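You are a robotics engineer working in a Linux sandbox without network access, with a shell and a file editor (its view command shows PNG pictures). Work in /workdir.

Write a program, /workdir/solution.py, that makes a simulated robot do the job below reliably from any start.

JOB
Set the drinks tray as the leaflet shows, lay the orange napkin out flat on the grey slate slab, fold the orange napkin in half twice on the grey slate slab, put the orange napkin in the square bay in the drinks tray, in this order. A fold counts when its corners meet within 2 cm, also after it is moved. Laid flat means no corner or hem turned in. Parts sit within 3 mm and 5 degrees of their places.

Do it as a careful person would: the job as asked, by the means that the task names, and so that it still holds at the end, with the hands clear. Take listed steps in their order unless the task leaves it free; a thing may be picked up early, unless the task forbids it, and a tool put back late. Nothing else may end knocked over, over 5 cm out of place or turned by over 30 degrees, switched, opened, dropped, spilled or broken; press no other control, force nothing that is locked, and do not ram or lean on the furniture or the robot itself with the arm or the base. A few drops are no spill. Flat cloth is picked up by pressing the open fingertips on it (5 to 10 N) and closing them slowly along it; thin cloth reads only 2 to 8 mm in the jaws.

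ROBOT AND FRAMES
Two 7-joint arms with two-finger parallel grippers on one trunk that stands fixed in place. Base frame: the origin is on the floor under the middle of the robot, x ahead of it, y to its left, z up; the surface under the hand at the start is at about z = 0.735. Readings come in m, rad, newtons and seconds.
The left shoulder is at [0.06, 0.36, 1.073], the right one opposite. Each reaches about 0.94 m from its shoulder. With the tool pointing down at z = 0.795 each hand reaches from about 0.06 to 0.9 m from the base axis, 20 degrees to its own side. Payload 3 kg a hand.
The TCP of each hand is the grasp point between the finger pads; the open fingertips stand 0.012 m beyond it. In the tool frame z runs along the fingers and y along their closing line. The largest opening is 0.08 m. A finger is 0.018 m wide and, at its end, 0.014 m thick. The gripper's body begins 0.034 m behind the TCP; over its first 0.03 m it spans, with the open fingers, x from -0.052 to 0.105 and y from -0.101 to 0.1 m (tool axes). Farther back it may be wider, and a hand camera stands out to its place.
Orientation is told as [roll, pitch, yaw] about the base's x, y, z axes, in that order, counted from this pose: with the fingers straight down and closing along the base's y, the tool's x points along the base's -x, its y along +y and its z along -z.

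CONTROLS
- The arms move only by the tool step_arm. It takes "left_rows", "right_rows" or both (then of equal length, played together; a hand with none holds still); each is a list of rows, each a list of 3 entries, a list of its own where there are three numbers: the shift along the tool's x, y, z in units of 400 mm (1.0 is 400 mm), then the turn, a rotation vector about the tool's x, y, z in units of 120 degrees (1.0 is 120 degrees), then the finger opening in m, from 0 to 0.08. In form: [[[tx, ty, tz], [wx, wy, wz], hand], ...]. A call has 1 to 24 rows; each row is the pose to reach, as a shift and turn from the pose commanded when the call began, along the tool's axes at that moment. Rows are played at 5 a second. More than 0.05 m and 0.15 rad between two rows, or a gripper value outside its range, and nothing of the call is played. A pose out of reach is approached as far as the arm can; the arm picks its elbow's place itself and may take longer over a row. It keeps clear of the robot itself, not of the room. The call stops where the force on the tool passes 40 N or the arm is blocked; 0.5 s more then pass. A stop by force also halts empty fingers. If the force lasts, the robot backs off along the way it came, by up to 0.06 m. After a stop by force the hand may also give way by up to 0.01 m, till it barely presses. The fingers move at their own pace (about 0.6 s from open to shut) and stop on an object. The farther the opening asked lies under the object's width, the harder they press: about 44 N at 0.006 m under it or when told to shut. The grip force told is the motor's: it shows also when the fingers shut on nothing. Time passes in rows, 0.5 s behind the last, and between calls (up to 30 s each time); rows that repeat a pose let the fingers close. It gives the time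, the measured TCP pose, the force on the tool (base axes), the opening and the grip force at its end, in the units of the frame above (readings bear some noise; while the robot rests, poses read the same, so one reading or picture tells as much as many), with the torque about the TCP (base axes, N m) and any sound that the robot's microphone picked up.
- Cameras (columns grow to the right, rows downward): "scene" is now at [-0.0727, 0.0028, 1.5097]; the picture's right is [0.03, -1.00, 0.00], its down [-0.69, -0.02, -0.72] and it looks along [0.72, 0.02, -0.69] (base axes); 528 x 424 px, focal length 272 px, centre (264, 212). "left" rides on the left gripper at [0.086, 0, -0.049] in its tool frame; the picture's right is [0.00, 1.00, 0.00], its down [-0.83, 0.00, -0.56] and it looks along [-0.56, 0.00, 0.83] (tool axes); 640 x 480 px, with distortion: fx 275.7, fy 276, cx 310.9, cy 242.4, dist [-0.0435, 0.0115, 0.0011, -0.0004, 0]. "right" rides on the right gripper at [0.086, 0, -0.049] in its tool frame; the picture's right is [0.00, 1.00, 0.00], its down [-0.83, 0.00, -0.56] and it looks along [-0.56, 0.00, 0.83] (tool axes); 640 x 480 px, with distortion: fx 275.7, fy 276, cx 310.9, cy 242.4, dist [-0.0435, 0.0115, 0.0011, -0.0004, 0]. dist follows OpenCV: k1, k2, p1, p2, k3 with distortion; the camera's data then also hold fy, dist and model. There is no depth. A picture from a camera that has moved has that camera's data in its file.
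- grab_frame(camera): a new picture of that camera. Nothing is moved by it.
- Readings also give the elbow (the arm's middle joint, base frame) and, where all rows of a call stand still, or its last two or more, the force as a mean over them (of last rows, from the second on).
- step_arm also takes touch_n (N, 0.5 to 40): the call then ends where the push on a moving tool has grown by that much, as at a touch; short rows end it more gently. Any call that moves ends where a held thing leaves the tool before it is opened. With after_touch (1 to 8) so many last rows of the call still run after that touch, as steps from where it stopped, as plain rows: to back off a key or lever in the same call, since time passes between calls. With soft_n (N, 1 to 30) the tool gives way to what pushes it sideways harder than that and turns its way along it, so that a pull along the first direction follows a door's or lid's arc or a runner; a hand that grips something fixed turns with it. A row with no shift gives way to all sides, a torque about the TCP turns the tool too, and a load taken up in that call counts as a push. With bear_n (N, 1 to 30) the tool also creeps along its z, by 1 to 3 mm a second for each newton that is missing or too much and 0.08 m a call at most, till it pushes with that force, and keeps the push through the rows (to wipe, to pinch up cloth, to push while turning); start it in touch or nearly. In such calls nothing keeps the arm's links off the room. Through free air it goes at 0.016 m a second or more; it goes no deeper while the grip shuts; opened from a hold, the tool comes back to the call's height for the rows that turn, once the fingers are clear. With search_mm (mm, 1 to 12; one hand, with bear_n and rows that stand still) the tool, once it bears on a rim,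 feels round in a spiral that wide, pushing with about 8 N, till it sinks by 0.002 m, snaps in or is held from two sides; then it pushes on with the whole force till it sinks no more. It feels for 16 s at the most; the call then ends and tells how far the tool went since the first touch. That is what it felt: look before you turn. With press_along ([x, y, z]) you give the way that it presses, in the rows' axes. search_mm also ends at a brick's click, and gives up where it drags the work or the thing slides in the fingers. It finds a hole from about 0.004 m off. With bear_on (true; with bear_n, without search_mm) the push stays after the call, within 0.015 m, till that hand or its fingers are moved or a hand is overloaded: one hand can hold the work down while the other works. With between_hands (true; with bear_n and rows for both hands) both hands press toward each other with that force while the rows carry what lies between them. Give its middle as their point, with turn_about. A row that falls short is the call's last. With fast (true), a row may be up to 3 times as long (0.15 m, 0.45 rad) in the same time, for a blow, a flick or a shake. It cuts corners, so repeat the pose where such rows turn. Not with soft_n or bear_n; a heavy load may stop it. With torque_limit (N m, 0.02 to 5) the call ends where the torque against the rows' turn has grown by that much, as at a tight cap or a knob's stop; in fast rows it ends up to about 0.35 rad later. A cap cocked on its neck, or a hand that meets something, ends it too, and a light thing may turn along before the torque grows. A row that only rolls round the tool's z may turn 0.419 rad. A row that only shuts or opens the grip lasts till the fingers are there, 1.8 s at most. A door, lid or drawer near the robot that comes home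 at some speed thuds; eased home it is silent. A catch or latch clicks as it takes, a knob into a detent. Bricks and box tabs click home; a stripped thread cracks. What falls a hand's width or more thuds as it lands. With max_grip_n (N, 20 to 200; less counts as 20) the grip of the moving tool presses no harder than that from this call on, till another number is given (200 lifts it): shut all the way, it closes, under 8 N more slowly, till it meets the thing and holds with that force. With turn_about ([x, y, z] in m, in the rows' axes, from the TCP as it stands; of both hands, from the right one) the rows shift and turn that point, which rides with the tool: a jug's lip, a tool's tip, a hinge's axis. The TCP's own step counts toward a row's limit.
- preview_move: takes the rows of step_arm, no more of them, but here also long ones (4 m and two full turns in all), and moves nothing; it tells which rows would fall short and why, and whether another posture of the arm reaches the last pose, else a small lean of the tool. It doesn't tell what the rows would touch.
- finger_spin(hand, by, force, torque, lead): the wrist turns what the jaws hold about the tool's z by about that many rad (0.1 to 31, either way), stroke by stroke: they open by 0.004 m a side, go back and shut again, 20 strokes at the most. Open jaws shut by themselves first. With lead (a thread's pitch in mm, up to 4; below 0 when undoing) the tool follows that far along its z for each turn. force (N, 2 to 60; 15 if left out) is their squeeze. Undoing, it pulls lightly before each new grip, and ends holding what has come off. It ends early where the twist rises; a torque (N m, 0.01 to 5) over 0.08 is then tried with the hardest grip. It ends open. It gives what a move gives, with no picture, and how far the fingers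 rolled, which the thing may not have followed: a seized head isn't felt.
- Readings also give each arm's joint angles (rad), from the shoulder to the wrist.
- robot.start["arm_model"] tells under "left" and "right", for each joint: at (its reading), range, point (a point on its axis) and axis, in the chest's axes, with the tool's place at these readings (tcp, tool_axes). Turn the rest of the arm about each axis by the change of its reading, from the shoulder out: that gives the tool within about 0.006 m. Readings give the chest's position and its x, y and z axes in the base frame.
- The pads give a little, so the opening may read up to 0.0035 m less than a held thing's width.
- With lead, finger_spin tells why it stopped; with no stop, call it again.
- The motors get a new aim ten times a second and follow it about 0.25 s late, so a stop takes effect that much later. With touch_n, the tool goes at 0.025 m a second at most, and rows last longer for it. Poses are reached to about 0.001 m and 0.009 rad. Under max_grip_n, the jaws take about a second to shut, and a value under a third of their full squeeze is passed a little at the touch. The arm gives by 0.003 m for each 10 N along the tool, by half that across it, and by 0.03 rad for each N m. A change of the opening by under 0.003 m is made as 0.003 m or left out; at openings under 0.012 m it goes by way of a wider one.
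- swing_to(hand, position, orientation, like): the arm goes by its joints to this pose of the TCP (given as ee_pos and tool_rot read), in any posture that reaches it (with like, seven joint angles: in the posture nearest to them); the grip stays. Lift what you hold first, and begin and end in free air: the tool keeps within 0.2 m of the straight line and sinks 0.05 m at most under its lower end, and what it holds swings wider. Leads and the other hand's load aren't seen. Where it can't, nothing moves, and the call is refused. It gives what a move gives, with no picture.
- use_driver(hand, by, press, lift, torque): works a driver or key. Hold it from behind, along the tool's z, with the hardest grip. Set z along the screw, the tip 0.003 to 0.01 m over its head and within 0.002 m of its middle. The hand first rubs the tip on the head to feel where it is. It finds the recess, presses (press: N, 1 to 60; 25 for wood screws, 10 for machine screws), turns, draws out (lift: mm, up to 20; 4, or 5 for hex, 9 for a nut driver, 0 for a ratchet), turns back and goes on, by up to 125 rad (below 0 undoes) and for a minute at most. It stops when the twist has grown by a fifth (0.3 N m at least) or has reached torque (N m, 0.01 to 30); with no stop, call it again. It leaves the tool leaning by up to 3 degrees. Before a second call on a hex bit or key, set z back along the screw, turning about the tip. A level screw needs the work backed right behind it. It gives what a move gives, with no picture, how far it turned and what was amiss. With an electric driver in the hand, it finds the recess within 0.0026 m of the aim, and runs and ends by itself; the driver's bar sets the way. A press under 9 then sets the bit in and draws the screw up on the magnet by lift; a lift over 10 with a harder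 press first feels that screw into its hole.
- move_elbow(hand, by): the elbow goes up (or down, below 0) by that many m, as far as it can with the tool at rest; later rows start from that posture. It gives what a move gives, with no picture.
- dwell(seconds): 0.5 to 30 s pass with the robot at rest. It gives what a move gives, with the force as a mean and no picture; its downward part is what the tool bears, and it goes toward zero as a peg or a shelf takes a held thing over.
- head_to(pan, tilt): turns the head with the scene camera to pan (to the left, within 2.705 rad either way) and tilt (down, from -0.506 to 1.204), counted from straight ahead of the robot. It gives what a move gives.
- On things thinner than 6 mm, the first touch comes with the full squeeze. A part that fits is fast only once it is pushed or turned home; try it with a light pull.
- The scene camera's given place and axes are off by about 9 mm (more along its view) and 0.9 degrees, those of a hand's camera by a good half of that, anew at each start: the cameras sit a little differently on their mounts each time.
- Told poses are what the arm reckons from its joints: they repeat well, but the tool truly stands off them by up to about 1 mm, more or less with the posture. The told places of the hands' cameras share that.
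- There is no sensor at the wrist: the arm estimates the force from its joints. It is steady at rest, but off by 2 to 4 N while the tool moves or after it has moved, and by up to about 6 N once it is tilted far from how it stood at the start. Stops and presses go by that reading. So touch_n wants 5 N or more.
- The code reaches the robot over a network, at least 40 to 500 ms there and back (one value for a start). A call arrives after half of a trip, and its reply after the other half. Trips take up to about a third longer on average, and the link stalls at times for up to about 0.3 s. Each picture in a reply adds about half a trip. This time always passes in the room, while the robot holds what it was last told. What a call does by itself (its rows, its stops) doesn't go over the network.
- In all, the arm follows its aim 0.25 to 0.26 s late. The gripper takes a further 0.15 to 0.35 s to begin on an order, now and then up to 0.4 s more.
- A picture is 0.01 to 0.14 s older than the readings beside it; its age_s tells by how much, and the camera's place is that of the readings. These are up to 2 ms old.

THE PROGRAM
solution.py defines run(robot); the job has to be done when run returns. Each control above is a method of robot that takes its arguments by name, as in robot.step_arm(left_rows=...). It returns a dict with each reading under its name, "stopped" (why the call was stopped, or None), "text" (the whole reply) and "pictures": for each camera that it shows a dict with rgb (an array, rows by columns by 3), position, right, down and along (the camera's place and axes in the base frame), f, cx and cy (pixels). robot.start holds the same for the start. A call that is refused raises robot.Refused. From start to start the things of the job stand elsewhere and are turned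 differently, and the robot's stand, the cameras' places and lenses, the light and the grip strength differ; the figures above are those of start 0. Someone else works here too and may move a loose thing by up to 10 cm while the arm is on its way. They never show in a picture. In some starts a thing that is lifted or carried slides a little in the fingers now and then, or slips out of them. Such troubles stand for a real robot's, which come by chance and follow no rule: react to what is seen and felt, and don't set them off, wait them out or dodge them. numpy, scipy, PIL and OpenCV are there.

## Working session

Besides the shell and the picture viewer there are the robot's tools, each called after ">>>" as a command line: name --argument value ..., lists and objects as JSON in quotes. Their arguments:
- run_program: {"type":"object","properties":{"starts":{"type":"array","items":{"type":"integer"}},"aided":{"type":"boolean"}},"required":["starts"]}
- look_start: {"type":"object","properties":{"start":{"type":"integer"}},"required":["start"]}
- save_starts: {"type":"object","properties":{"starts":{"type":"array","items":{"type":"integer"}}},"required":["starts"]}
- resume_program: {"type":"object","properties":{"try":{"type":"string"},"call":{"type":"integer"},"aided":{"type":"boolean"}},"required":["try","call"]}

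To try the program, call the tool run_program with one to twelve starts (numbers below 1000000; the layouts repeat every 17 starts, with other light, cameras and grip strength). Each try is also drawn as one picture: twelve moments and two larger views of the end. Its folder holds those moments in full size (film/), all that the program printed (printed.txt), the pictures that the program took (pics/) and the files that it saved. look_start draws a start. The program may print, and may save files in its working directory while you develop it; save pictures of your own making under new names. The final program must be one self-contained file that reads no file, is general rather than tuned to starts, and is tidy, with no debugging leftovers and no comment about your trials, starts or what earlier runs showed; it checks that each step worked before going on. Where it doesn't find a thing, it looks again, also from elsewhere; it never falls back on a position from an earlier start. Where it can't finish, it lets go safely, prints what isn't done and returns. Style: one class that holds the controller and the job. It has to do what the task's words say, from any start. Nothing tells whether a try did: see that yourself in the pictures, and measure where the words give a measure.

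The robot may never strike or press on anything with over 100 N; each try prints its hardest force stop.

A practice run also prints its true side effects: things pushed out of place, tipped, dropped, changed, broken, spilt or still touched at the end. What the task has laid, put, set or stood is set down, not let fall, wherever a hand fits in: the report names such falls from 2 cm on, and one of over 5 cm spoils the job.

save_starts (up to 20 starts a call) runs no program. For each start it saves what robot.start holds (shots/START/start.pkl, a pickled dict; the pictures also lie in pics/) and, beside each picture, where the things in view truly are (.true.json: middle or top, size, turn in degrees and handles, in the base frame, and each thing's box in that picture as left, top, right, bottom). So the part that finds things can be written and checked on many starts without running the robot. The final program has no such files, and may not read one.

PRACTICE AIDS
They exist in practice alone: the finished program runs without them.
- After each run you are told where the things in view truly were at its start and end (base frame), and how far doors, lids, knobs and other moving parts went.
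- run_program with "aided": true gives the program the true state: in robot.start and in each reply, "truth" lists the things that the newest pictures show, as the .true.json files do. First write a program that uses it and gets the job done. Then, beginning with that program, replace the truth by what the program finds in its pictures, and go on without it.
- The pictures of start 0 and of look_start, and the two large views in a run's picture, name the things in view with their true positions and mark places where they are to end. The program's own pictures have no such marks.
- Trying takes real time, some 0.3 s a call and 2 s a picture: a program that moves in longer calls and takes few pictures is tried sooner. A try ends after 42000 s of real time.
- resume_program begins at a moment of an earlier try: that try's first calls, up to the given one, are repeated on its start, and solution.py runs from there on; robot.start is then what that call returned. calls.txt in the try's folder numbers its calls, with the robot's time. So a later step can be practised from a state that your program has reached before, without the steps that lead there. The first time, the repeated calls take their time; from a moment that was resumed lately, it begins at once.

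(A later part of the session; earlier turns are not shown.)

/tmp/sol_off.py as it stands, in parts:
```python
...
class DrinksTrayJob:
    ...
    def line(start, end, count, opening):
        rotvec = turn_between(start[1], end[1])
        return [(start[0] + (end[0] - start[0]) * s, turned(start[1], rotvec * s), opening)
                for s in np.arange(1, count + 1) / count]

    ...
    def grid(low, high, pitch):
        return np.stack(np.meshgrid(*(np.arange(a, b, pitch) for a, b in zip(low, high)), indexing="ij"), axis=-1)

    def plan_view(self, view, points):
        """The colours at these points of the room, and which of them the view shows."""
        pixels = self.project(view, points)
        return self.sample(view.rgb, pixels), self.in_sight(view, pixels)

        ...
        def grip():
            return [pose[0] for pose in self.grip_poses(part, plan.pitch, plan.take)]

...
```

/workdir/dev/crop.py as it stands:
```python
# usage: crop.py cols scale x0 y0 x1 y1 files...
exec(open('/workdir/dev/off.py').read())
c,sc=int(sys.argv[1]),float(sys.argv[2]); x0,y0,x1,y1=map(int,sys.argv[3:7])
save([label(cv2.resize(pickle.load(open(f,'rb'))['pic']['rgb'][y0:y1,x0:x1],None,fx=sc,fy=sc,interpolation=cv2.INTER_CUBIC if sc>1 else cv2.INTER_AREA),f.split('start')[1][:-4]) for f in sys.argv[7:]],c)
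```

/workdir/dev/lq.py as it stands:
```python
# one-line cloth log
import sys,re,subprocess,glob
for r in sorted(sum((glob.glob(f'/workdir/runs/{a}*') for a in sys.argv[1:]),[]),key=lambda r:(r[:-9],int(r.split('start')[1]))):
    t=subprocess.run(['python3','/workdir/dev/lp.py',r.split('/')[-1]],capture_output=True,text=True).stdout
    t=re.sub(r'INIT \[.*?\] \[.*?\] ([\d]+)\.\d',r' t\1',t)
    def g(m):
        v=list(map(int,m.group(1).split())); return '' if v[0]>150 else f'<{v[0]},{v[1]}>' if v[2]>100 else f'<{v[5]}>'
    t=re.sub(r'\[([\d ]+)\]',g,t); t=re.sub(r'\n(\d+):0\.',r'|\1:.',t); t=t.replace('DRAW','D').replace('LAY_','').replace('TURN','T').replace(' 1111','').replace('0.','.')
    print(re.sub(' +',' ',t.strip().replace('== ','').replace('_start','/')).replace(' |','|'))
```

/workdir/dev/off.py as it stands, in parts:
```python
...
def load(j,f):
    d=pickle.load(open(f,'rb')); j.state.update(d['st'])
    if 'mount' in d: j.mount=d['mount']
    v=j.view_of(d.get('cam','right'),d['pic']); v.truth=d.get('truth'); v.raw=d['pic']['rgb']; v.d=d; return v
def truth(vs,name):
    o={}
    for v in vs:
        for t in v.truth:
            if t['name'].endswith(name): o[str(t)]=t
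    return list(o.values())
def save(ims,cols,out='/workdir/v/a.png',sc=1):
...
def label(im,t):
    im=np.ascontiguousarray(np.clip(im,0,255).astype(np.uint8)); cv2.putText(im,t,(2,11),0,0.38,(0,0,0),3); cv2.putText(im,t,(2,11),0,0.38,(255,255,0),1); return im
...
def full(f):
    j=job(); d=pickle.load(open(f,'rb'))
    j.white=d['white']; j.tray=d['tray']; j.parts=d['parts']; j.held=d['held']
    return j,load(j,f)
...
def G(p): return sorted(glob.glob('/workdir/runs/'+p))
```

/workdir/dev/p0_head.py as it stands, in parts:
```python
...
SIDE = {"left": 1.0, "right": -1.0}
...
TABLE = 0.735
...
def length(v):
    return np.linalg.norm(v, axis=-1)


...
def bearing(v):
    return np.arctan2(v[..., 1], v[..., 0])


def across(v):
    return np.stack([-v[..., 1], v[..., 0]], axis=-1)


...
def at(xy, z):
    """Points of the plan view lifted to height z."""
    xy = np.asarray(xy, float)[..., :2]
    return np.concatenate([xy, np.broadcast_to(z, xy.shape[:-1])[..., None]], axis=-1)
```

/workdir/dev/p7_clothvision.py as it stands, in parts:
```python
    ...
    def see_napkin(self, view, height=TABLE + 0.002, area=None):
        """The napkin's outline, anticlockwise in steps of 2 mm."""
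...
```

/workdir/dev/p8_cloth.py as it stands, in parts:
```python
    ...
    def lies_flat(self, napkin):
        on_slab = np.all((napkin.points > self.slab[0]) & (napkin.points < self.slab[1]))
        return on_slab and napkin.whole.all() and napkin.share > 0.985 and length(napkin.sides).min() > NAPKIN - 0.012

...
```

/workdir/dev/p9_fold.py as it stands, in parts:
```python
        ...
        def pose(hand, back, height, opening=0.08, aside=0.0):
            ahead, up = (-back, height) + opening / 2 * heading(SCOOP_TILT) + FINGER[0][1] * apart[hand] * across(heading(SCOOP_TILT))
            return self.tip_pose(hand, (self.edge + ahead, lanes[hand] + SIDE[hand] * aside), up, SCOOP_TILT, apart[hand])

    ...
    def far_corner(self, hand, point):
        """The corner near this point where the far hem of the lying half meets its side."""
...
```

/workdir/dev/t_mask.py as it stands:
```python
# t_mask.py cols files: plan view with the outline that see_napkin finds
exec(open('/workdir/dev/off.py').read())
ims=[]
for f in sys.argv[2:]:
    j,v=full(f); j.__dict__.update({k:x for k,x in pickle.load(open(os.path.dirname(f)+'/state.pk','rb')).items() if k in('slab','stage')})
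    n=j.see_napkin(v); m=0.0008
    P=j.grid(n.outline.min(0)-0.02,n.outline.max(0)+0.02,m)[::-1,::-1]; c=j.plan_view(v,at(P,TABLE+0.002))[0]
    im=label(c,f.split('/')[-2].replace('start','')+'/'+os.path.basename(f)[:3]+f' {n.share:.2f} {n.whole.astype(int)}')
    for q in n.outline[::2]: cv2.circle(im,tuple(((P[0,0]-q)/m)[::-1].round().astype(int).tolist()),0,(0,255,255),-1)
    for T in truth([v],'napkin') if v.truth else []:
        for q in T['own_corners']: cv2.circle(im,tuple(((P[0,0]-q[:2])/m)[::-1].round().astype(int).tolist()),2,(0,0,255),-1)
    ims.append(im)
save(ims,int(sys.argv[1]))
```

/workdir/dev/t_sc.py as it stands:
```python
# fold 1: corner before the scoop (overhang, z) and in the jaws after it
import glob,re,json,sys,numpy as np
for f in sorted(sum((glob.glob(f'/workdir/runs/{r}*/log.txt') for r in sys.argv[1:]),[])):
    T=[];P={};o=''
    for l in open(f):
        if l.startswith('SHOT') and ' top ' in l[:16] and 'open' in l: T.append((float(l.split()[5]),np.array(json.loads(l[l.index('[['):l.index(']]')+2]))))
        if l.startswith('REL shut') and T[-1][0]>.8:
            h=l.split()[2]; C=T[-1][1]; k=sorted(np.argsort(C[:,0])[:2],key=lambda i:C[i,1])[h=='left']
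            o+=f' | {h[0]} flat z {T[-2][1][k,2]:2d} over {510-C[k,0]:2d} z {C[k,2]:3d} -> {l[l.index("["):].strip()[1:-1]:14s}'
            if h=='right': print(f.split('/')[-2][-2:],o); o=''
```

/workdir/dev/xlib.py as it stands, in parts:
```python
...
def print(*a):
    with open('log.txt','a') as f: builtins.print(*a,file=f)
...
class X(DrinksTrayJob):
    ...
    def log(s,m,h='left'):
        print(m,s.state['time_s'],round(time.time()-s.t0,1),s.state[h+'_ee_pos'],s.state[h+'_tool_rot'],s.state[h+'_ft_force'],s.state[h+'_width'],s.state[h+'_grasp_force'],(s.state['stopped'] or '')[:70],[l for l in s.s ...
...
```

```bash
cd /workdir; cat > dev/t_dec.py <<'EOF'
# decomposition of the landing error: argv = prefix, fold no., hand
exec(open('/workdir/dev/off.py').read())
import json
np.set_printoptions(precision=0)
F=int(sys.argv[2]); H=sys.argv[3]; rows=[]
f2=lambda a:'(%3d,%3d)'%tuple(np.round(1e3*a[:2]))
print('run   goal-L1   grip(y,depth) tip-goal  L1 moved  top-tip@down  settles  final  turn')
for r in G(sys.argv[1]+'_start*'):
    L=open(r+'/log.txt').read().split('\n')
    S=[(i,l) for i,l in enumerate(L) if l.startswith('SHOT') and 'open' in l]
    for i,l in enumerate(L):
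        if not l.startswith('REL down left'): continue
        k=max(n for n,(a,_) in enumerate(S) if a<i)
        if (float(S[k+1][1].split()[5])<.4)!=(F==2): continue
        def get(n):
            j,v=full(glob.glob(r+'/%03d*.pkl'%int(S[n][1].split()[1]))[0]); j.__dict__.update({k:x for k,x in pickle.load(open(r+'/state.pk','rb')).items() if k in('slab','stage')})
            return j,v,np.array(truth([v],'napkin')[0]['own_corners'])
        g={}
        for h,n in (('left',k-2),('right',k-1)):
            j,v,A=get(n); j.look=lambda c:v
            try: g[h]=j.far_corner(h,np.array([j.slab[0,0]+.138,j.pose(h)[0][1]+SIDE[h]*.012]))
            except Mishap: g[h]=np.zeros(2)
        j,v,D=get(k); p,a=j.pose(H); tip=p+.012*a[:,2]; E=get(k+1)[2]
        if F==1:
            side=[n for n in range(4) if abs(D[n,1]-tip[1])<.06]; lo,top=sorted(side,key=lambda n:A[n,2])
        else:
            n=k
            while float(S[n][1].split()[5])<.85: n-=1
            C=get(n)[2]; lo,top=sorted(np.argsort(C[:,0])[2:],key=lambda i:C[i,1])
        rel=(D[top]-tip)@a*[1,1,-1]
        row=[g[H]-A[lo,:2],rel[[0,2]],tip[:2]-g[H],(E[lo]-A[lo])[:2],(D[top]-tip)[:2],(E[top]-D[top])[:2],(E[top]-E[lo])[:2]]; rows.append(row)
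        print(r[-3:],*map(f2,row),'%.2f'%bearing(-across(g['left']-g['right'])),'w%d'%(1e3*length(g['left']-g['right'])),'tilt %.2f'%np.arcsin(a[0,2]),'Rtilt %.2f'%np.arcsin(j.pose('right')[1][0,2]))
print('avg',*map(f2,np.mean(rows,0))); print(' sd',*map(f2,np.std(rows,0)))
EOF
python3 dev/t_dec.py 038 2 left; python3 dev/t_dec.py 039 2 left
```

```text
run   goal-L1   grip(y,depth) tip-goal  L1 moved  top-tip@down  settles  final  turn
t83 (  5, -2) (  4, 21) (-22,-14) (  2,  0) ( -1,  6) ( 26,  0) (  6, -9) 0.08 w129 tilt 0.01 Rtilt -0.02
t85 (  4,  1) (  4, 22) (-23,-13) (  3,  2) ( -1,  7) ( 27,  1) (  4, -6) 0.07 w133 tilt 0.01 Rtilt 0.02
t86 (  3, -1) (-14, 26) (-26,-10) ( 18,  1) (  7,-10) ( 36, 14) (  2, -8) 0.07 w122 tilt 0.01 Rtilt -0.01
t87 (  4,  3) ( -1, 29) (-26,-11) ( 10,  0) ( -1,  2) ( 34,  3) (  2, -2) 0.07 w128 tilt 0.01 Rtilt -0.01
t89 (  4,  0) (  4, 22) (-23,-13) ( 12,  6) (  0,  7) ( 31, -1) (  1,-14) 0.13 w133 tilt 0.01 Rtilt -0.02
t90 (  4,  0) (  3, 24) (-25,-11) ( -1,  2) ( -1,  5) ( 24,  4) (  3, -3) 0.00 w134 tilt 0.00 Rtilt 0.10
t91 (  2,  2) ( -3, 26) (-23,-11) ( 14, -2) (  0,  1) ( 38,  7) (  3,  1) 0.05 w123 tilt 0.00 Rtilt 0.26
t92 (  9, -1) (  3, 24) (-21,-14) (  7,  0) ( -1,  6) ( 26,  1) (  6, -8) 0.11 w131 tilt 0.01 Rtilt -0.03
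avg (  4,  0) (  0, 24) (-24,-12) (  8,  1) (  0,  3) ( 30,  4) (  3, -6)
 sd (  2,  2) (  6,  2) (  2,  2) (  6,  2) (  3,  5) (  5,  5) (  2,  4)
run   goal-L1   grip(y,depth) tip-goal  L1 moved  top-tip@down  settles  final  turn
100 (  6,  0) (  6, 23) (-32, -7) (  5,  0) ( -1,  9) ( 24,  2) ( -7,  4) 0.08 w135 tilt 0.01 Rtilt -0.02
101 (  7,  0) (  3, 25) (-30, -4) (  9, -2) (  0,  6) ( 26,  1) ( -6,  5) 0.05 w132 tilt 0.00 Rtilt -0.01
102 (  3,  2) (  5, 23) (-30, -3) ( -2, 10) (  0,  8) ( 21, 13) ( -4,  9) 0.07 w127 tilt 0.01 Rtilt 0.05
103 (  2,  4) (  7, 21) (-31, -4) (  8, -2) ( -1,  9) ( 24,  1) (-13, 12) 0.05 w125 tilt 0.01 Rtilt -0.01Traceback (most recent call last):
  File "/workdir/dev/t_dec.py", line 14, in <module>
    if (float(S[k+1][1].split()[5])<.4)!=(F==2): continue
              ~^^^^^
IndexError: list index out of range
```

```bash
cd /workdir && sed -i 's/if (float(S\[k+1\]/if k+1>=len(S) or (float(S[k+1]/' dev/t_dec.py && python3 dev/t_dec.py 039 2 left | cut -c1-90; python3 dev/t_dec.py '03[89]' 1 left | cut -c1-90;  python3 dev/t_dec.py '03[89]' 1 right | cut -c1-98
```

```text
run   goal-L1   grip(y,depth) tip-goal  L1 moved  top-tip@down  settles  final  turn
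100 (  6,  0) (  6, 23) (-32, -7) (  5,  0) ( -1,  9) ( 24,  2) ( -7,  4) 0.08 w135 tilt 0
101 (  7,  0) (  3, 25) (-30, -4) (  9, -2) (  0,  6) ( 26,  1) ( -6,  5) 0.05 w132 tilt 0
102 (  3,  2) (  5, 23) (-30, -3) ( -2, 10) (  0,  8) ( 21, 13) ( -4,  9) 0.07 w127 tilt 0
103 (  2,  4) (  7, 21) (-31, -4) (  8, -2) ( -1,  9) ( 24,  1) (-13, 12) 0.05 w125 tilt 0
104 (  3,  3) (  6, 22) (-31, -4) (  6,  1) (  0,  8) ( 39,  3) (  5,  9) 0.05 w129 tilt 0
105 (  1,  4) ( 11, 24) (-31, -4) (  6, -2) (  0, 13) ( 22,  2) (-14, 17) 0.02 w128 tilt 0
t94 (  2, -1) (  6, 25) (-29, -3) ( 24, -8) ( -1,  8) ( 38,  3) (-14, 15) 0.06 w122 tilt 0
t95 (  2,  5) (  1, 27) (-29, -5) ( 21, -2) ( -1,  4) ( 44,  1) ( -5,  7) 0.10 w127 tilt 0
t96 (  3,  0) (  3, 24) (-29, -5) (  2,  9) ( -1,  6) ( 25, 10) ( -4,  2) 0.12 w129 tilt 0
t97 (  5,  6) (  5, 22) (-31, -3) ( 19,  1) (  0,  7) ( 42, -2) ( -3,  8) 0.02 w124 tilt 0
t98 (  5, -3) (  0, 22) (-28, -7) ( 11,  1) ( -1,  2) ( 26,  6) ( -8, -3) 0.11 w134 tilt 0
t99 (  2,  0) (  2, 25) (-28, -5) ( 20,  0) ( -1,  5) ( 43,  6) ( -4,  6) 0.14 w124 tilt 0
avg (  4,  2) (  4, 23) (-30, -5) ( 11,  1) ( -1,  7) ( 31,  4) ( -6,  8)
 sd (  2,  3) (  3,  2) (  1,  1) (  8,  5) (  0,  3) (  9,  4) (  5,  5)
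run   goal-L1   grip(y,depth) tip-goal  L1 moved  top-tip@down  settles  final  turn
t83 ( -2,  1) (  8, 23) (-27, -9) (  0,  0) ( -1,  8) ( 28, -3) ( -2, -3) -0.00 w263 tilt 
t85 ( -2,  2) (  0, 19) (-24, -9) (  9, -1) (  1,  0) ( 25, -1) ( -9, -7) -0.00 w264 tilt 
t86 (  3,  2) (  8, 24) (-27, -8) (  2,  1) (  0,  8) ( 27, -2) (  1, -1) -0.01 w267 tilt 
t86 (  3, 10) (  9, 22) (-29, -9) (  2,  4) (  0,  9) ( 23,  0) ( -5,  7) -0.04 w266 tilt 
t87 (  0,  3) (  6, 21) (-24, -8) (  5,  2) (  1,  6) ( 24,  3) ( -5,  2) -0.05 w263 tilt 
t89 (  2, -2) (  7, 21) (-26, -9) (  2, -1) (  0,  7) ( 23,  2) ( -3, -1) -0.01 w264 tilt 
t90 (  1,  0) (  8, 23) (-26, -9) (  3,  1) (  1,  8) ( 24,  1) ( -3, -1) -0.01 w263 tilt 
t91 ( -1,  6) (  7, 24) (-28, -8) (  3,  1) (  0,  7) ( 26,  0) ( -6,  5) -0.05 w267 tilt 
t92 (  1,  0) (  8, 26) (-25, -9) (  8,  2) ( -1,  8) ( 26,  3) ( -7,  0) 0.01 w263 tilt 0
100 ( -3,  4) (  6, 24) (-27, -9) (  4,  1) (  1,  6) ( 24, -4) ( -9, -5) -0.00 w263 tilt 
101 (  2,  2) (  6, 23) (-27, -9) (  4,  2) (  0,  6) ( 26,  0) ( -3, -3) -0.03 w262 tilt 
102 ( -3,  0) (  9, 24) (-25,-10) (  8,  3) (  0,  9) ( 22,  2) (-14, -2) 0.00 w261 tilt -
103 ( 11, 12) (  7, 23) (-27, -8) (  7,  5) (  1,  7) ( 28, -6) (  5,  1) -0.05 w262 tilt 
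104 (  1,  4) ( 11, 21) (-24, -8) (  9,  3) (  0, 11) ( 23, -2) ( -9,  1) -0.01 w261 tilt 
105 (  3,  2) ( 10, 22) (-27, -8) (  7,  0) (  1, 10) ( 28, -4) ( -2,  0) -0.03 w264 tilt 
t94 ( -1,  3) (  9, 22) (-26, -9) (  4,  0) (  0,  9) ( 25,  3) ( -5,  6) -0.05 w264 tilt 
t95 ( -1,  6) (  9, 23) (-26, -7) (  4,  1) (  1,  9) ( 24, -1) ( -6,  6) -0.06 w261 tilt 
t96 ( -2,  2) ( 10, 18) (-25, -9) ( 12, -1) (  0, 10) ( 22,  1) (-17,  5) 0.00 w259 tilt 0
t97 ( -1,  7) ( 13, 18) (-25, -8) (  2,  1) (  1, 13) ( 25, -4) ( -2,  8) -0.05 w261 tilt 
t98 ( -2,  1) (  8, 24) (-26, -9) (  1,  1) (  0,  8) ( 24,  4) ( -4,  3) -0.00 w264 tilt 
t99 ( -5,  4) ( 12, 20) (-25,-10) (  3,  1) (  0, 12) ( 23,  1) ( -9,  6) -0.03 w267 tilt 
avg (  0,  3) (  8, 22) (-26, -9) (  5,  1) (  0,  8) ( 25,  0) ( -5,  1)
 sd (  3,  3) (  3,  2) (  1,  1) (  3,  2) (  1,  3) (  2,  3) (  5,  4)
run   goal-L1   grip(y,depth) tip-goal  L1 moved  top-tip@down  settles  final  turn
t83 ( -1, -1) ( -4, 13) (-21,  9) (  2,  0) (  0,  0) ( 22, -5) ( -2,  4) -0.00 w263 tilt 0.00 Rti
t85 ( -4, -2) (  8, 19) (-25,  9) (  0,  0) (  0,-12) ( 27,  1) ( -2, -4) -0.00 w264 tilt 0.00 Rti
t86 ( 12, -5) ( -2, 22) (-27,  9) ( 15,  0) (  0, -3) ( 24, -1) ( -5,  0) -0.01 w267 tilt 0.00 Rti
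t86 (  7, -3) ( -1,  7) (-26, 10) (  7, -1) (  0, -1) ( 18,  6) ( -8, 14) -0.04 w266 tilt 0.01 Rti
t87 ( -1, -4) ( -6, 18) (-26, 11) (  0,  2) (  0,  1) ( 29,  1) (  2,  7) -0.05 w263 tilt 0.01 Rti
t89 ( -1, -2) ( -8,  9) (-25,  8) (  1,  0) (  1,  6) ( 19, -4) ( -7,  8) -0.01 w264 tilt 0.01 Rti
t90 ( -3, -4) ( -3, 21) (-25,  9) (  0,  0) ( -5, -2) ( 31, -6) ( -1, -3) -0.01 w263 tilt 0.21 Rti
t91 (  2,  0) ( 10,  4) (-23, 11) (  0,  1) ( -1,-11) ( 19,  4) ( -3,  3) -0.05 w267 tilt 0.20 Rti
t92 ( -4, -6) (  2, 24) (-23,  9) (  0,  0) (  1, -8) ( 29,  2) (  3, -3) 0.01 w263 tilt 0.00 Rtil
100 ( -1, -3) ( 11, 16) (-22,  9) (  0,  1) (  0,-15) ( 20,  2) ( -4, -8) -0.00 w263 tilt -0.00 Rt
101 ( -2,  0) (  3, 23) (-24, 10) ( -1,  1) (  0, -8) ( 25, -2) (  0, -1) -0.03 w262 tilt 0.01 Rti
102 ( -2, -3) (  1, 24) (-27,  9) ( -1,  1) ( -1, -7) ( 29, -2) (  0, -4) 0.00 w261 tilt 0.02 Rtil
103 (  2,  1) (  6, 13) (-25, 10) (  2, -1) ( -1, -8) ( 25, -5) ( -1, -1) -0.05 w262 tilt 0.01 Rti
104 ( -2, -2) ( -3, 17) (-25,  9) ( -1,  1) (  0, -1) ( 22, -7) ( -3, -2) -0.01 w261 tilt 0.00 Rti
105 ( -3, -3) ( -1, 21) (-24, 10) ( -6, -3) (  0, -4) ( 22, -5) (  1,  1) -0.03 w264 tilt 0.01 Rti
t94 (  1, -1) ( -3,  6) (-25, 10) (  0,  0) (  0,  2) ( 18,  4) ( -6, 15) -0.05 w264 tilt 0.19 Rti
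t95 ( -1,  0) (  4, 24) (-24, 10) ( -1,  0) ( -1,-10) ( 30, -2) (  5, -2) -0.06 w261 tilt 0.01 Rti
t96 ( -1, -1) (  2, 18) (-25,  9) (  0,  0) (  0, -6) ( 21, -4) ( -4, -2) 0.00 w259 tilt -0.00 Rti
t97 (  2, -4) (  5,  9) (-24, 11) (  3,  0) (  0, -7) ( 18,  9) ( -7,  9) -0.05 w261 tilt 0.02 Rti
t98 ( -2, -2) (  3, 17) (-24,  9) (  3,  1) ( -3, -7) ( 33,  5) (  1,  4) -0.00 w264 tilt 0.19 Rti
t99 (  0, -1) (  5,  6) (-27, 10) (  1,  1) ( -1, -6) ( 21, 12) ( -7, 14) -0.03 w267 tilt 0.00 Rti
avg (  0, -2) (  1, 16) (-25, 10) (  1,  0) (  0, -5) ( 24,  0) ( -2,  2)
 sd (  4,  2) (  5,  7) (  1,  1) (  4,  1) (  1,  5) (  5,  5) (  4,  6)
```

```bash
cd /workdir && python3 dev/t_sc.py 039; python3 dev/crop.py 3 1.6 190 170 430 400 runs/039_start94/111mid.pkl runs/039_start97/109mid.pkl runs/039_start99/114mid.pkl runs/038_start91/111mid.pkl runs/039_start101/120mid.pkl runs/039_start102/131mid.pkl
```

```text
00  | l flat z  2 over 12 z -13 -> [6, 0, 24]     | r flat z  1 over  9 z -13 -> [11, 0, 16]   
01  | l flat z  3 over 18 z -11 -> [6, 0, 23]     | r flat z  1 over  7 z -15 -> [3, -1, 23]   
02  | l flat z  1 over  9 z -14 -> [9, 0, 23]     | r flat z  7 over 21 z  -3 -> [1, 0, 24]    
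03  | l flat z  6 over 18 z  -2 -> [8, -1, 24]    | r flat z  1 over  7 z -17 -> [6, -1, 14]   
03  | l flat z  4 over 14 z   4 -> [9, 0, 16]     | r flat z  6 over 15 z   6 -> [12, -1, 17]  
04  | l flat z  5 over 14 z -11 -> [10, 0, 20]    | r flat z  6 over 15 z   0 -> [-2, 0, 17]   
05  | l flat z  6 over 18 z  -5 -> [11, -1, 23]   | r flat z  1 over  7 z -15 -> [-2, 0, 22]   
94  | l flat z 11 over 18 z   1 -> [9, -1, 22]    | r flat z  1 over  6 z -18 -> [-4, 1, 5]    
95  | l flat z  4 over 18 z  -4 -> [8, 0, 23]     | r flat z  1 over 11 z -12 -> [4, -1, 25]   
96  | l flat z  1 over 11 z -15 -> [10, 0, 19]    | r flat z 15 over 16 z   4 -> [1, 1, 18]    
97  | l flat z  7 over 16 z   0 -> [13, 1, 18]    | r flat z  1 over  1 z  -9 -> [4, -1, 10]   
98  | l flat z  2 over 12 z -15 -> [8, 0, 22]     | r flat z  6 over 16 z   5 -> [3, 1, 17]    
99  | l flat z  1 over  8 z -12 -> [13, 0, 19]    | r flat z  1 over  8 z -19 -> [5, 0, 6]     
```

View /workdir/v/a.png

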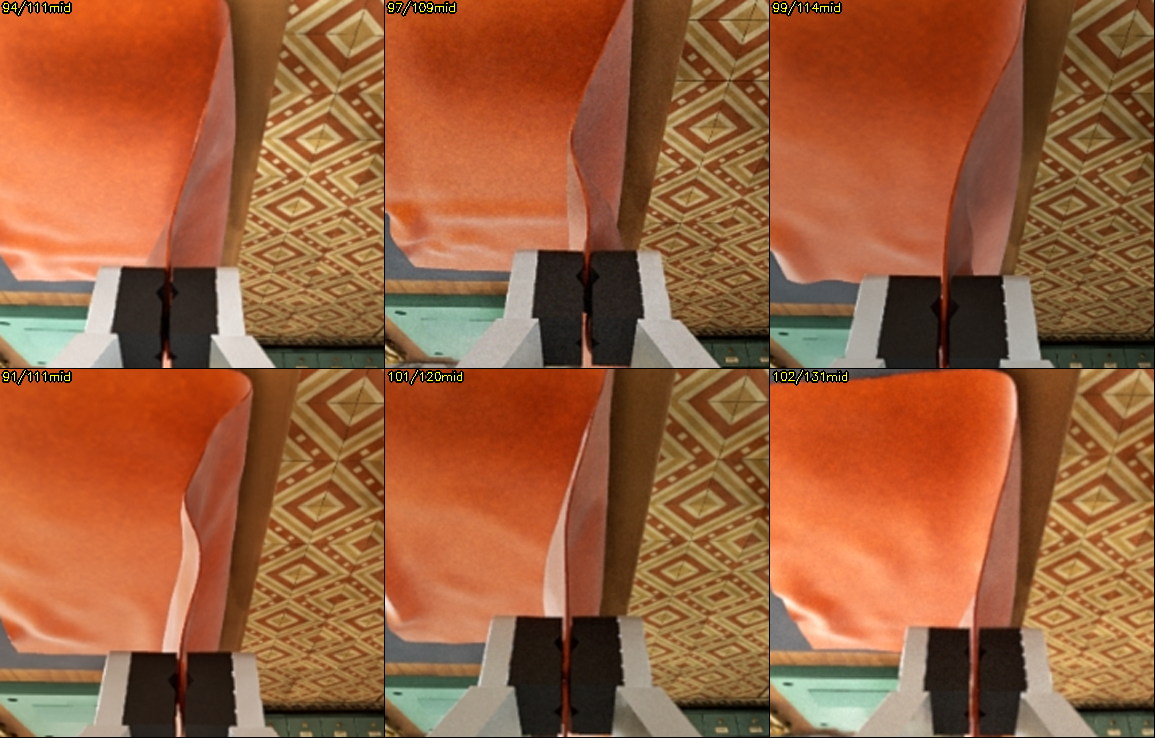

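```bash
cd /workdir; cat > dev/t_sheet.py <<'EOF'
# t_sheet.py run from to: small plan views of the slab with pinch marks and true corners
exec(open('/workdir/dev/off.py').read())
ims=[]; m=.0028
for spec in sys.argv[1:]:
    r,a,b=spec.split(':')
    for f in G(r+'/*.pkl'):
        n=int(os.path.basename(f)[:3])
        if not int(a)<=n<=int(b) or 'hang' in f or 'low' in f or 'study' in f: continue
        j,v=full(f); st=pickle.load(open(os.path.dirname(f)+'/state.pk','rb'))
        P=j.grid((.49,st['slab'][0,1]-.07),(.89,st['slab'][1,1]+.03),m)[::-1,::-1]; c,seen=j.plan_view(v,at(P,TABLE+.004))
        im=label(c*(.4+.6*seen[...,None]),r[-3:]+'/'+os.path.basename(f)[:-4]); px=lambda q:tuple(((P[0,0]-q[:2])/m)[::-1].round().astype(int).tolist())
        for T in truth([v],'napkin') if v.truth else []:
            for q in T['own_corners']: cv2.circle(im,px(q),2,(0,0,255),-1)
        for p,q in v.d.get('marks',[]): cv2.line(im,px(p),px(q),(0,255,0),2)
        ims.append(im)
save(ims,8)
EOF
python3 dev/t_sheet.py 039_start94:123:178 039_start105:107:129
```

```text
(no output)
```

View /workdir/v/a.png

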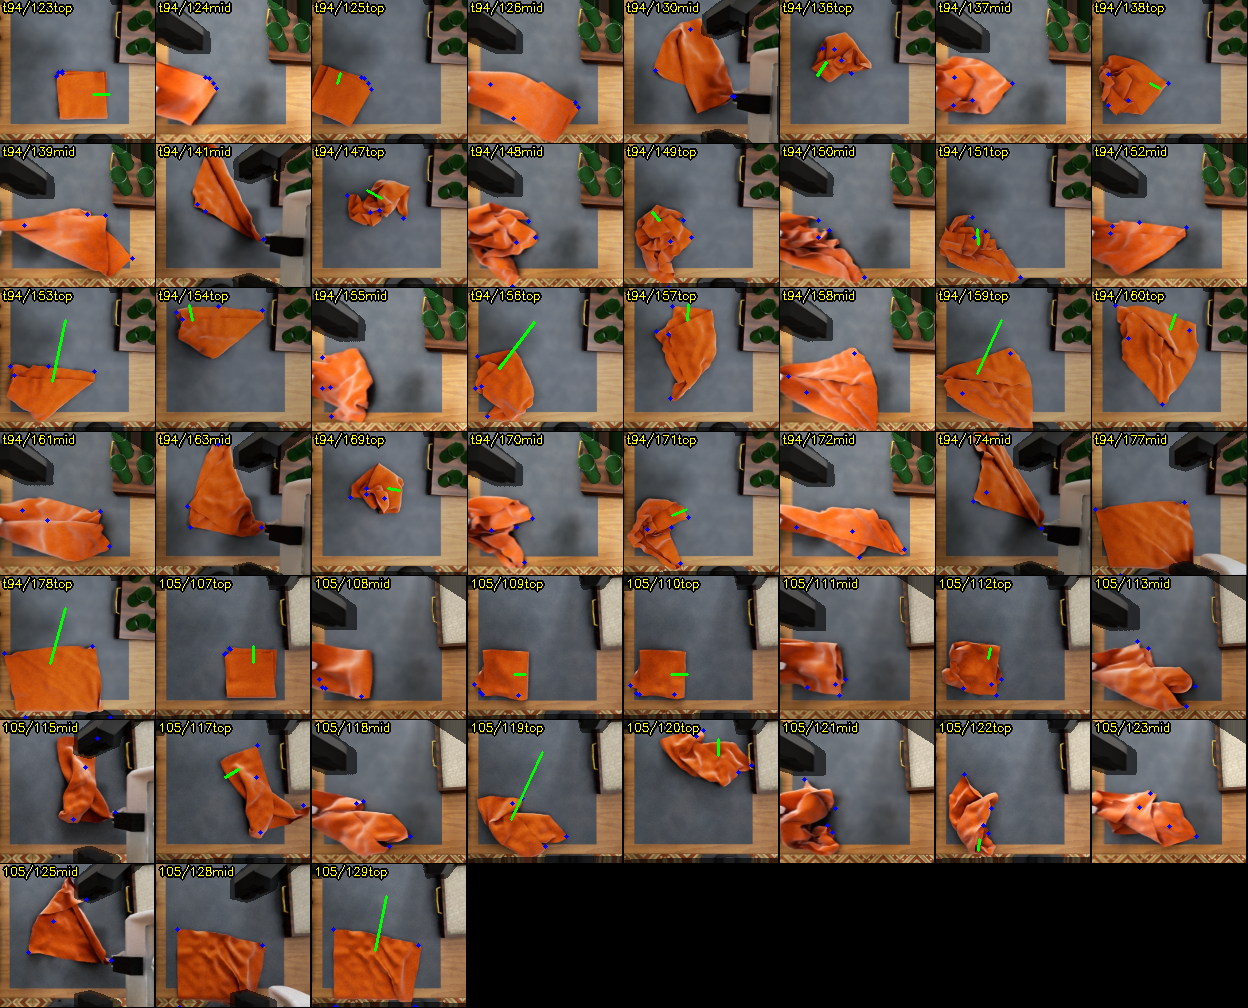

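```bash
cd /workdir; cat > dev/t_hangs.py <<'EOF'
exec(open('/workdir/dev/off.py').read())
ims=[]
for r in G(sys.argv[1]+'_start*'):
    fs=sorted(glob.glob(r+'/*.pkl'))
    for i,f in enumerate(fs):
        if 'hang' in f and 'hang' in fs[i-3] and 'hang' in fs[i-1]:
            j,v=full(fs[i-4]); st=pickle.load(open(r+'/state.pk','rb')); m=.0016; marks=v.d.get('marks',[])
            j,v=full([g for g in fs[:i] if 'mid' in g][-1])
            P=j.grid((.55,st['slab'][0,1]+.03),(.87,st['slab'][1,1]),m)[::-1,::-1]; im=label(j.plan_view(v,at(P,TABLE+.004))[0],r[-3:]); px=lambda q:tuple(((P[0,0]-q[:2])/m)[::-1].round().astype(int).tolist())
            for k,q in enumerate(truth([v],'napkin')[0]['own_corners']): cv2.circle(im,px(q),2,(0,0,255),-1); cv2.putText(im,str(k),px(q),0,.4,(255,255,255))
            for p,q in marks: cv2.line(im,px(p),px(q),(0,255,0),1)
            ims.append(im)
            j,v=full(f); a,b=j.pose('left')[0],j.pose('right')[0]
            P=np.insert(j.grid((b[1]-.04,b[2]-.29),(a[1]+.04,b[2]+.03),m),0,b[0],axis=-1).transpose(1,0,2)[::-1,::-1]
            im=label(j.plan_view(v,P)[0],os.path.basename(f)[:3])
            for k,q in enumerate(truth([v],'napkin')[0]['own_corners']): p=tuple(((P[0,0]-q)[1:]/m).round().astype(int).tolist()); cv2.circle(im,p,2,(0,0,255),-1); cv2.putText(im,str(k),p,0,.4,(255,255,255))
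            ims.append(im)
save(ims,6)
EOF
python3 dev/t_hangs.py 039
```

```text
(no output)
```

View /workdir/v/a.png

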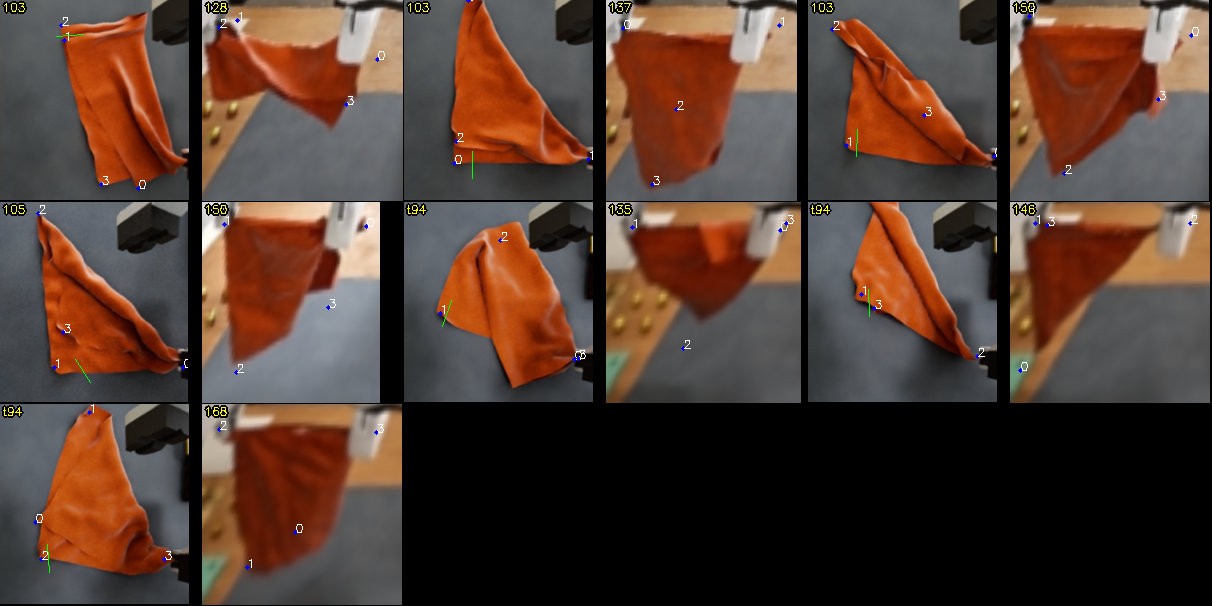

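```bash
cd /workdir && sed -i 's/m=0.0008/m=0.0012/' dev/t_mask.py && python3 dev/t_mask.py 4 runs/039_start99/104top.pkl runs/039_start104/121top.pkl runs/039_start97/{087,091,097}top.pkl runs/039_start98/093top.pkl runs/039_start96/088top.pkl runs/039_start105/136top.pkl; grep -h -A1 "^SHOT \(87\|88\|91\|97\|99\|105\) top" runs/039_start97/log.txt | cut -c1-150;  grep -h -A1 "^SHOT 88 top" runs/039_start96/log.txt | cut -c1-150
```

```text
SHOT 87 top 582.8 open 0.95 top 0.747 [[568, 351, 6], [575, 96, 1], [824, 105, 1], [831, 355, 3]] sides [263. 255. 249. 250.]
NAP 1.01 [1 1 1 1] [247 250 265 263]
--
SHOT 88 top 600.9 open 0.96 top 0.747 [[574, 369, 6], [578, 110, 1], [822, 113, 1], [836, 366, 3]] sides [262. 259. 244. 253.]
NAP 1.01 [1 1 1 1] [242 252 264 265]
--
SHOT 91 top 654.4 open 0.95 top 0.746 [[579, 356, 6], [588, 105, 1], [825, 98, 1], [841, 351, 3]] sides [262. 251. 237. 254.]
NAP 1.01 [0 1 1 1] [242 254 264 264]
--
SHOT 97 top 759.8 open 0.96 top 0.747 [[567, 351, 6], [578, 96, 1], [831, 106, 1], [830, 358, 2]] sides [263. 255. 253. 252.]
NAP 1.02 [1 1 1 1] [248 252 264 262]
--
SHOT 99 top 795.9 open 0.95 top 0.747 [[577, 358, 6], [581, 103, 1], [828, 100, 1], [838, 354, 2]] sides [261. 255. 247. 254.]
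NAP 1.02 [0 1 1 1] [244 254 262 264]
--
SHOT 105 top 886.6 open 0.96 top 0.746 [[569, 353, 7], [574, 97, 1], [831, 105, 1], [832, 358, 1]] sides [263. 256. 257. 253.]
NAP 1.02 [1 1 1 1] [251 252 264 260]
SHOT 88 top 643.4 open 0.94 top 0.752 [[830, 168, 1], [575, 169, 15], [574, 424, 1], [833, 422, 1]] sides [254. 255. 255. 259.]
NAP 1.01 [1 1 1 1] [257 251 258 262]
```

View /workdir/v/a.png

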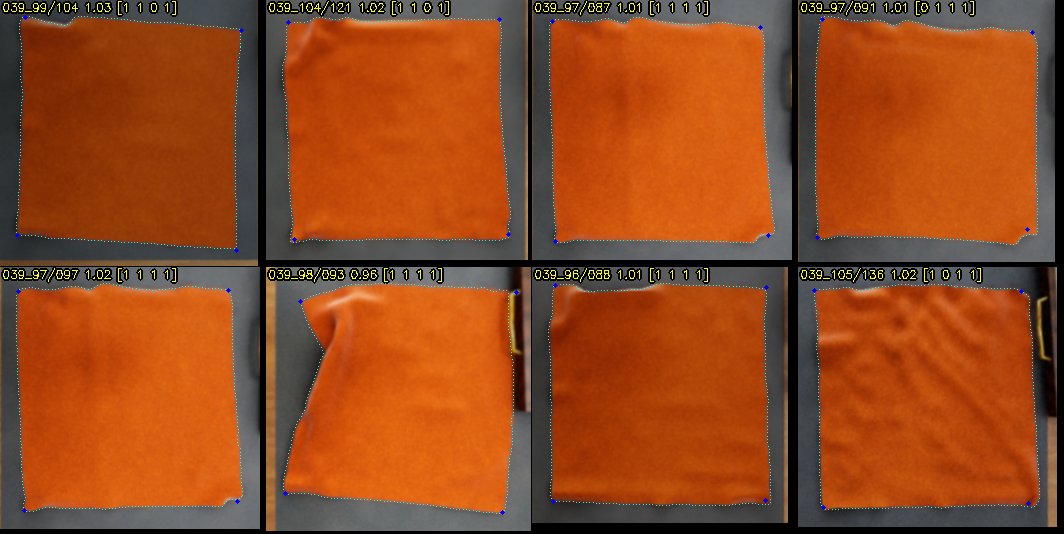

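```bash
cd /workdir; cat > dev/t_flat.py <<'EOF'
exec(open('/workdir/dev/off.py').read())
R=[]
for r in G(sys.argv[1]+'_start*'):
    if not os.path.exists(r+'/state.pk'): continue
    for l in open(r+'/log.txt'):
        if not(l.startswith('SHOT') and ' top ' in l[:16] and 'open' in l and float(l.split()[5])>.88): continue
        f=glob.glob(r+'/%03d*.pkl'%int(l.split()[1]))[0]
        j,v=full(f); j.__dict__.update({k:x for k,x in pickle.load(open(r+'/state.pk','rb')).items() if k in('slab','stage')})
        T=truth([v],'napkin')[0]; C=np.array(T['own_corners'])
        if C[:,0].min()<.535: continue
        n=j.see_napkin(v); ok=j.lies_flat(n)
        R.append((int(ok),round(1e3*length(C[:2,:2]-C[2:,:2]).min()),T['lies_open'],round(1e3*(C[:,2].max()-TABLE)),'|',int(n.whole.sum()),round(n.share,2),round(1e3*length(n.sides).min()),round(1e3*length(n.points[:2]-n.points[2:]).min()),r[-3:]+'/'+l.split()[1]))
A=np.array([x[1:4]+x[6:9] for x in R if x[0]],float); print(len(A),'accepted',np.percentile(A,[0,10,50,100],axis=0))
for x in sorted(R):
    if not x[0] and x[7]>246 and x[6]>.98: print(*x[1:])
EOF
python3 dev/t_flat.py '03[5789]'
```

```text
85 accepted [[342.     0.94   1.     1.01 248.   353.  ]
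 [354.8    0.96   3.     1.02 250.   357.4 ]
 [362.     0.97   7.     1.03 256.   363.  ]
 [371.     1.    23.     1.06 261.   373.  ]]
333 0.97 10 | 2 1.04 248 345 t68/140
337 0.97 17 | 3 1.04 250 346 t68/136
339 0.96 16 | 3 1.04 250 349 t68/145
343 0.97 1 | 3 1.02 249 354 t63/101
344 0.97 2 | 3 1.03 250 355 t63/111
346 0.93 12 | 3 0.99 249 351 105/130
349 0.95 7 | 2 1.04 248 355 t68/131
349 0.96 7 | 2 1.03 251 355 t68/127
350 0.95 8 | 3 1.03 248 355 t68/121
351 0.96 14 | 3 1.03 252 355 t68/126
352 0.94 12 | 3 1.02 253 356 105/142
352 0.95 13 | 3 1.02 253 355 105/136
352 0.96 15 | 4 1.03 247 364 t67/155
352 0.96 26 | 4 1.03 251 355 t68/116
353 0.95 14 | 4 1.03 247 363 t67/159
353 0.97 16 | 3 1.03 250 363 t67/164
354 0.98 5 | 3 1.04 251 364 t68/96
355 0.95 6 | 4 1.01 247 356 t97/87
355 0.98 5 | 3 1.04 250 365 t68/101
356 0.96 24 | 3 1.03 255 366 t83/106
356 0.98 9 | 3 1.04 251 367 t89/96
357 0.96 3 | 3 1.03 248 362 t68/91
359 0.94 13 | 4 1.01 247 365 t67/137
359 0.95 13 | 4 1.01 247 364 t67/136
360 0.96 6 | 4 1.02 248 360 t97/97
360 0.96 20 | 3 1.02 256 362 t83/101
360 0.98 9 | 3 1.03 251 361 t66/109
361 0.97 8 | 3 1.04 253 362 t66/114
361 0.97 11 | 3 1.02 254 364 104/121
362 0.96 7 | 4 1.03 247 364 t74/140
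364 0.98 4 | 3 1.03 258 362 t82/89
365 0.97 4 | 3 1.03 260 362 t99/104
```

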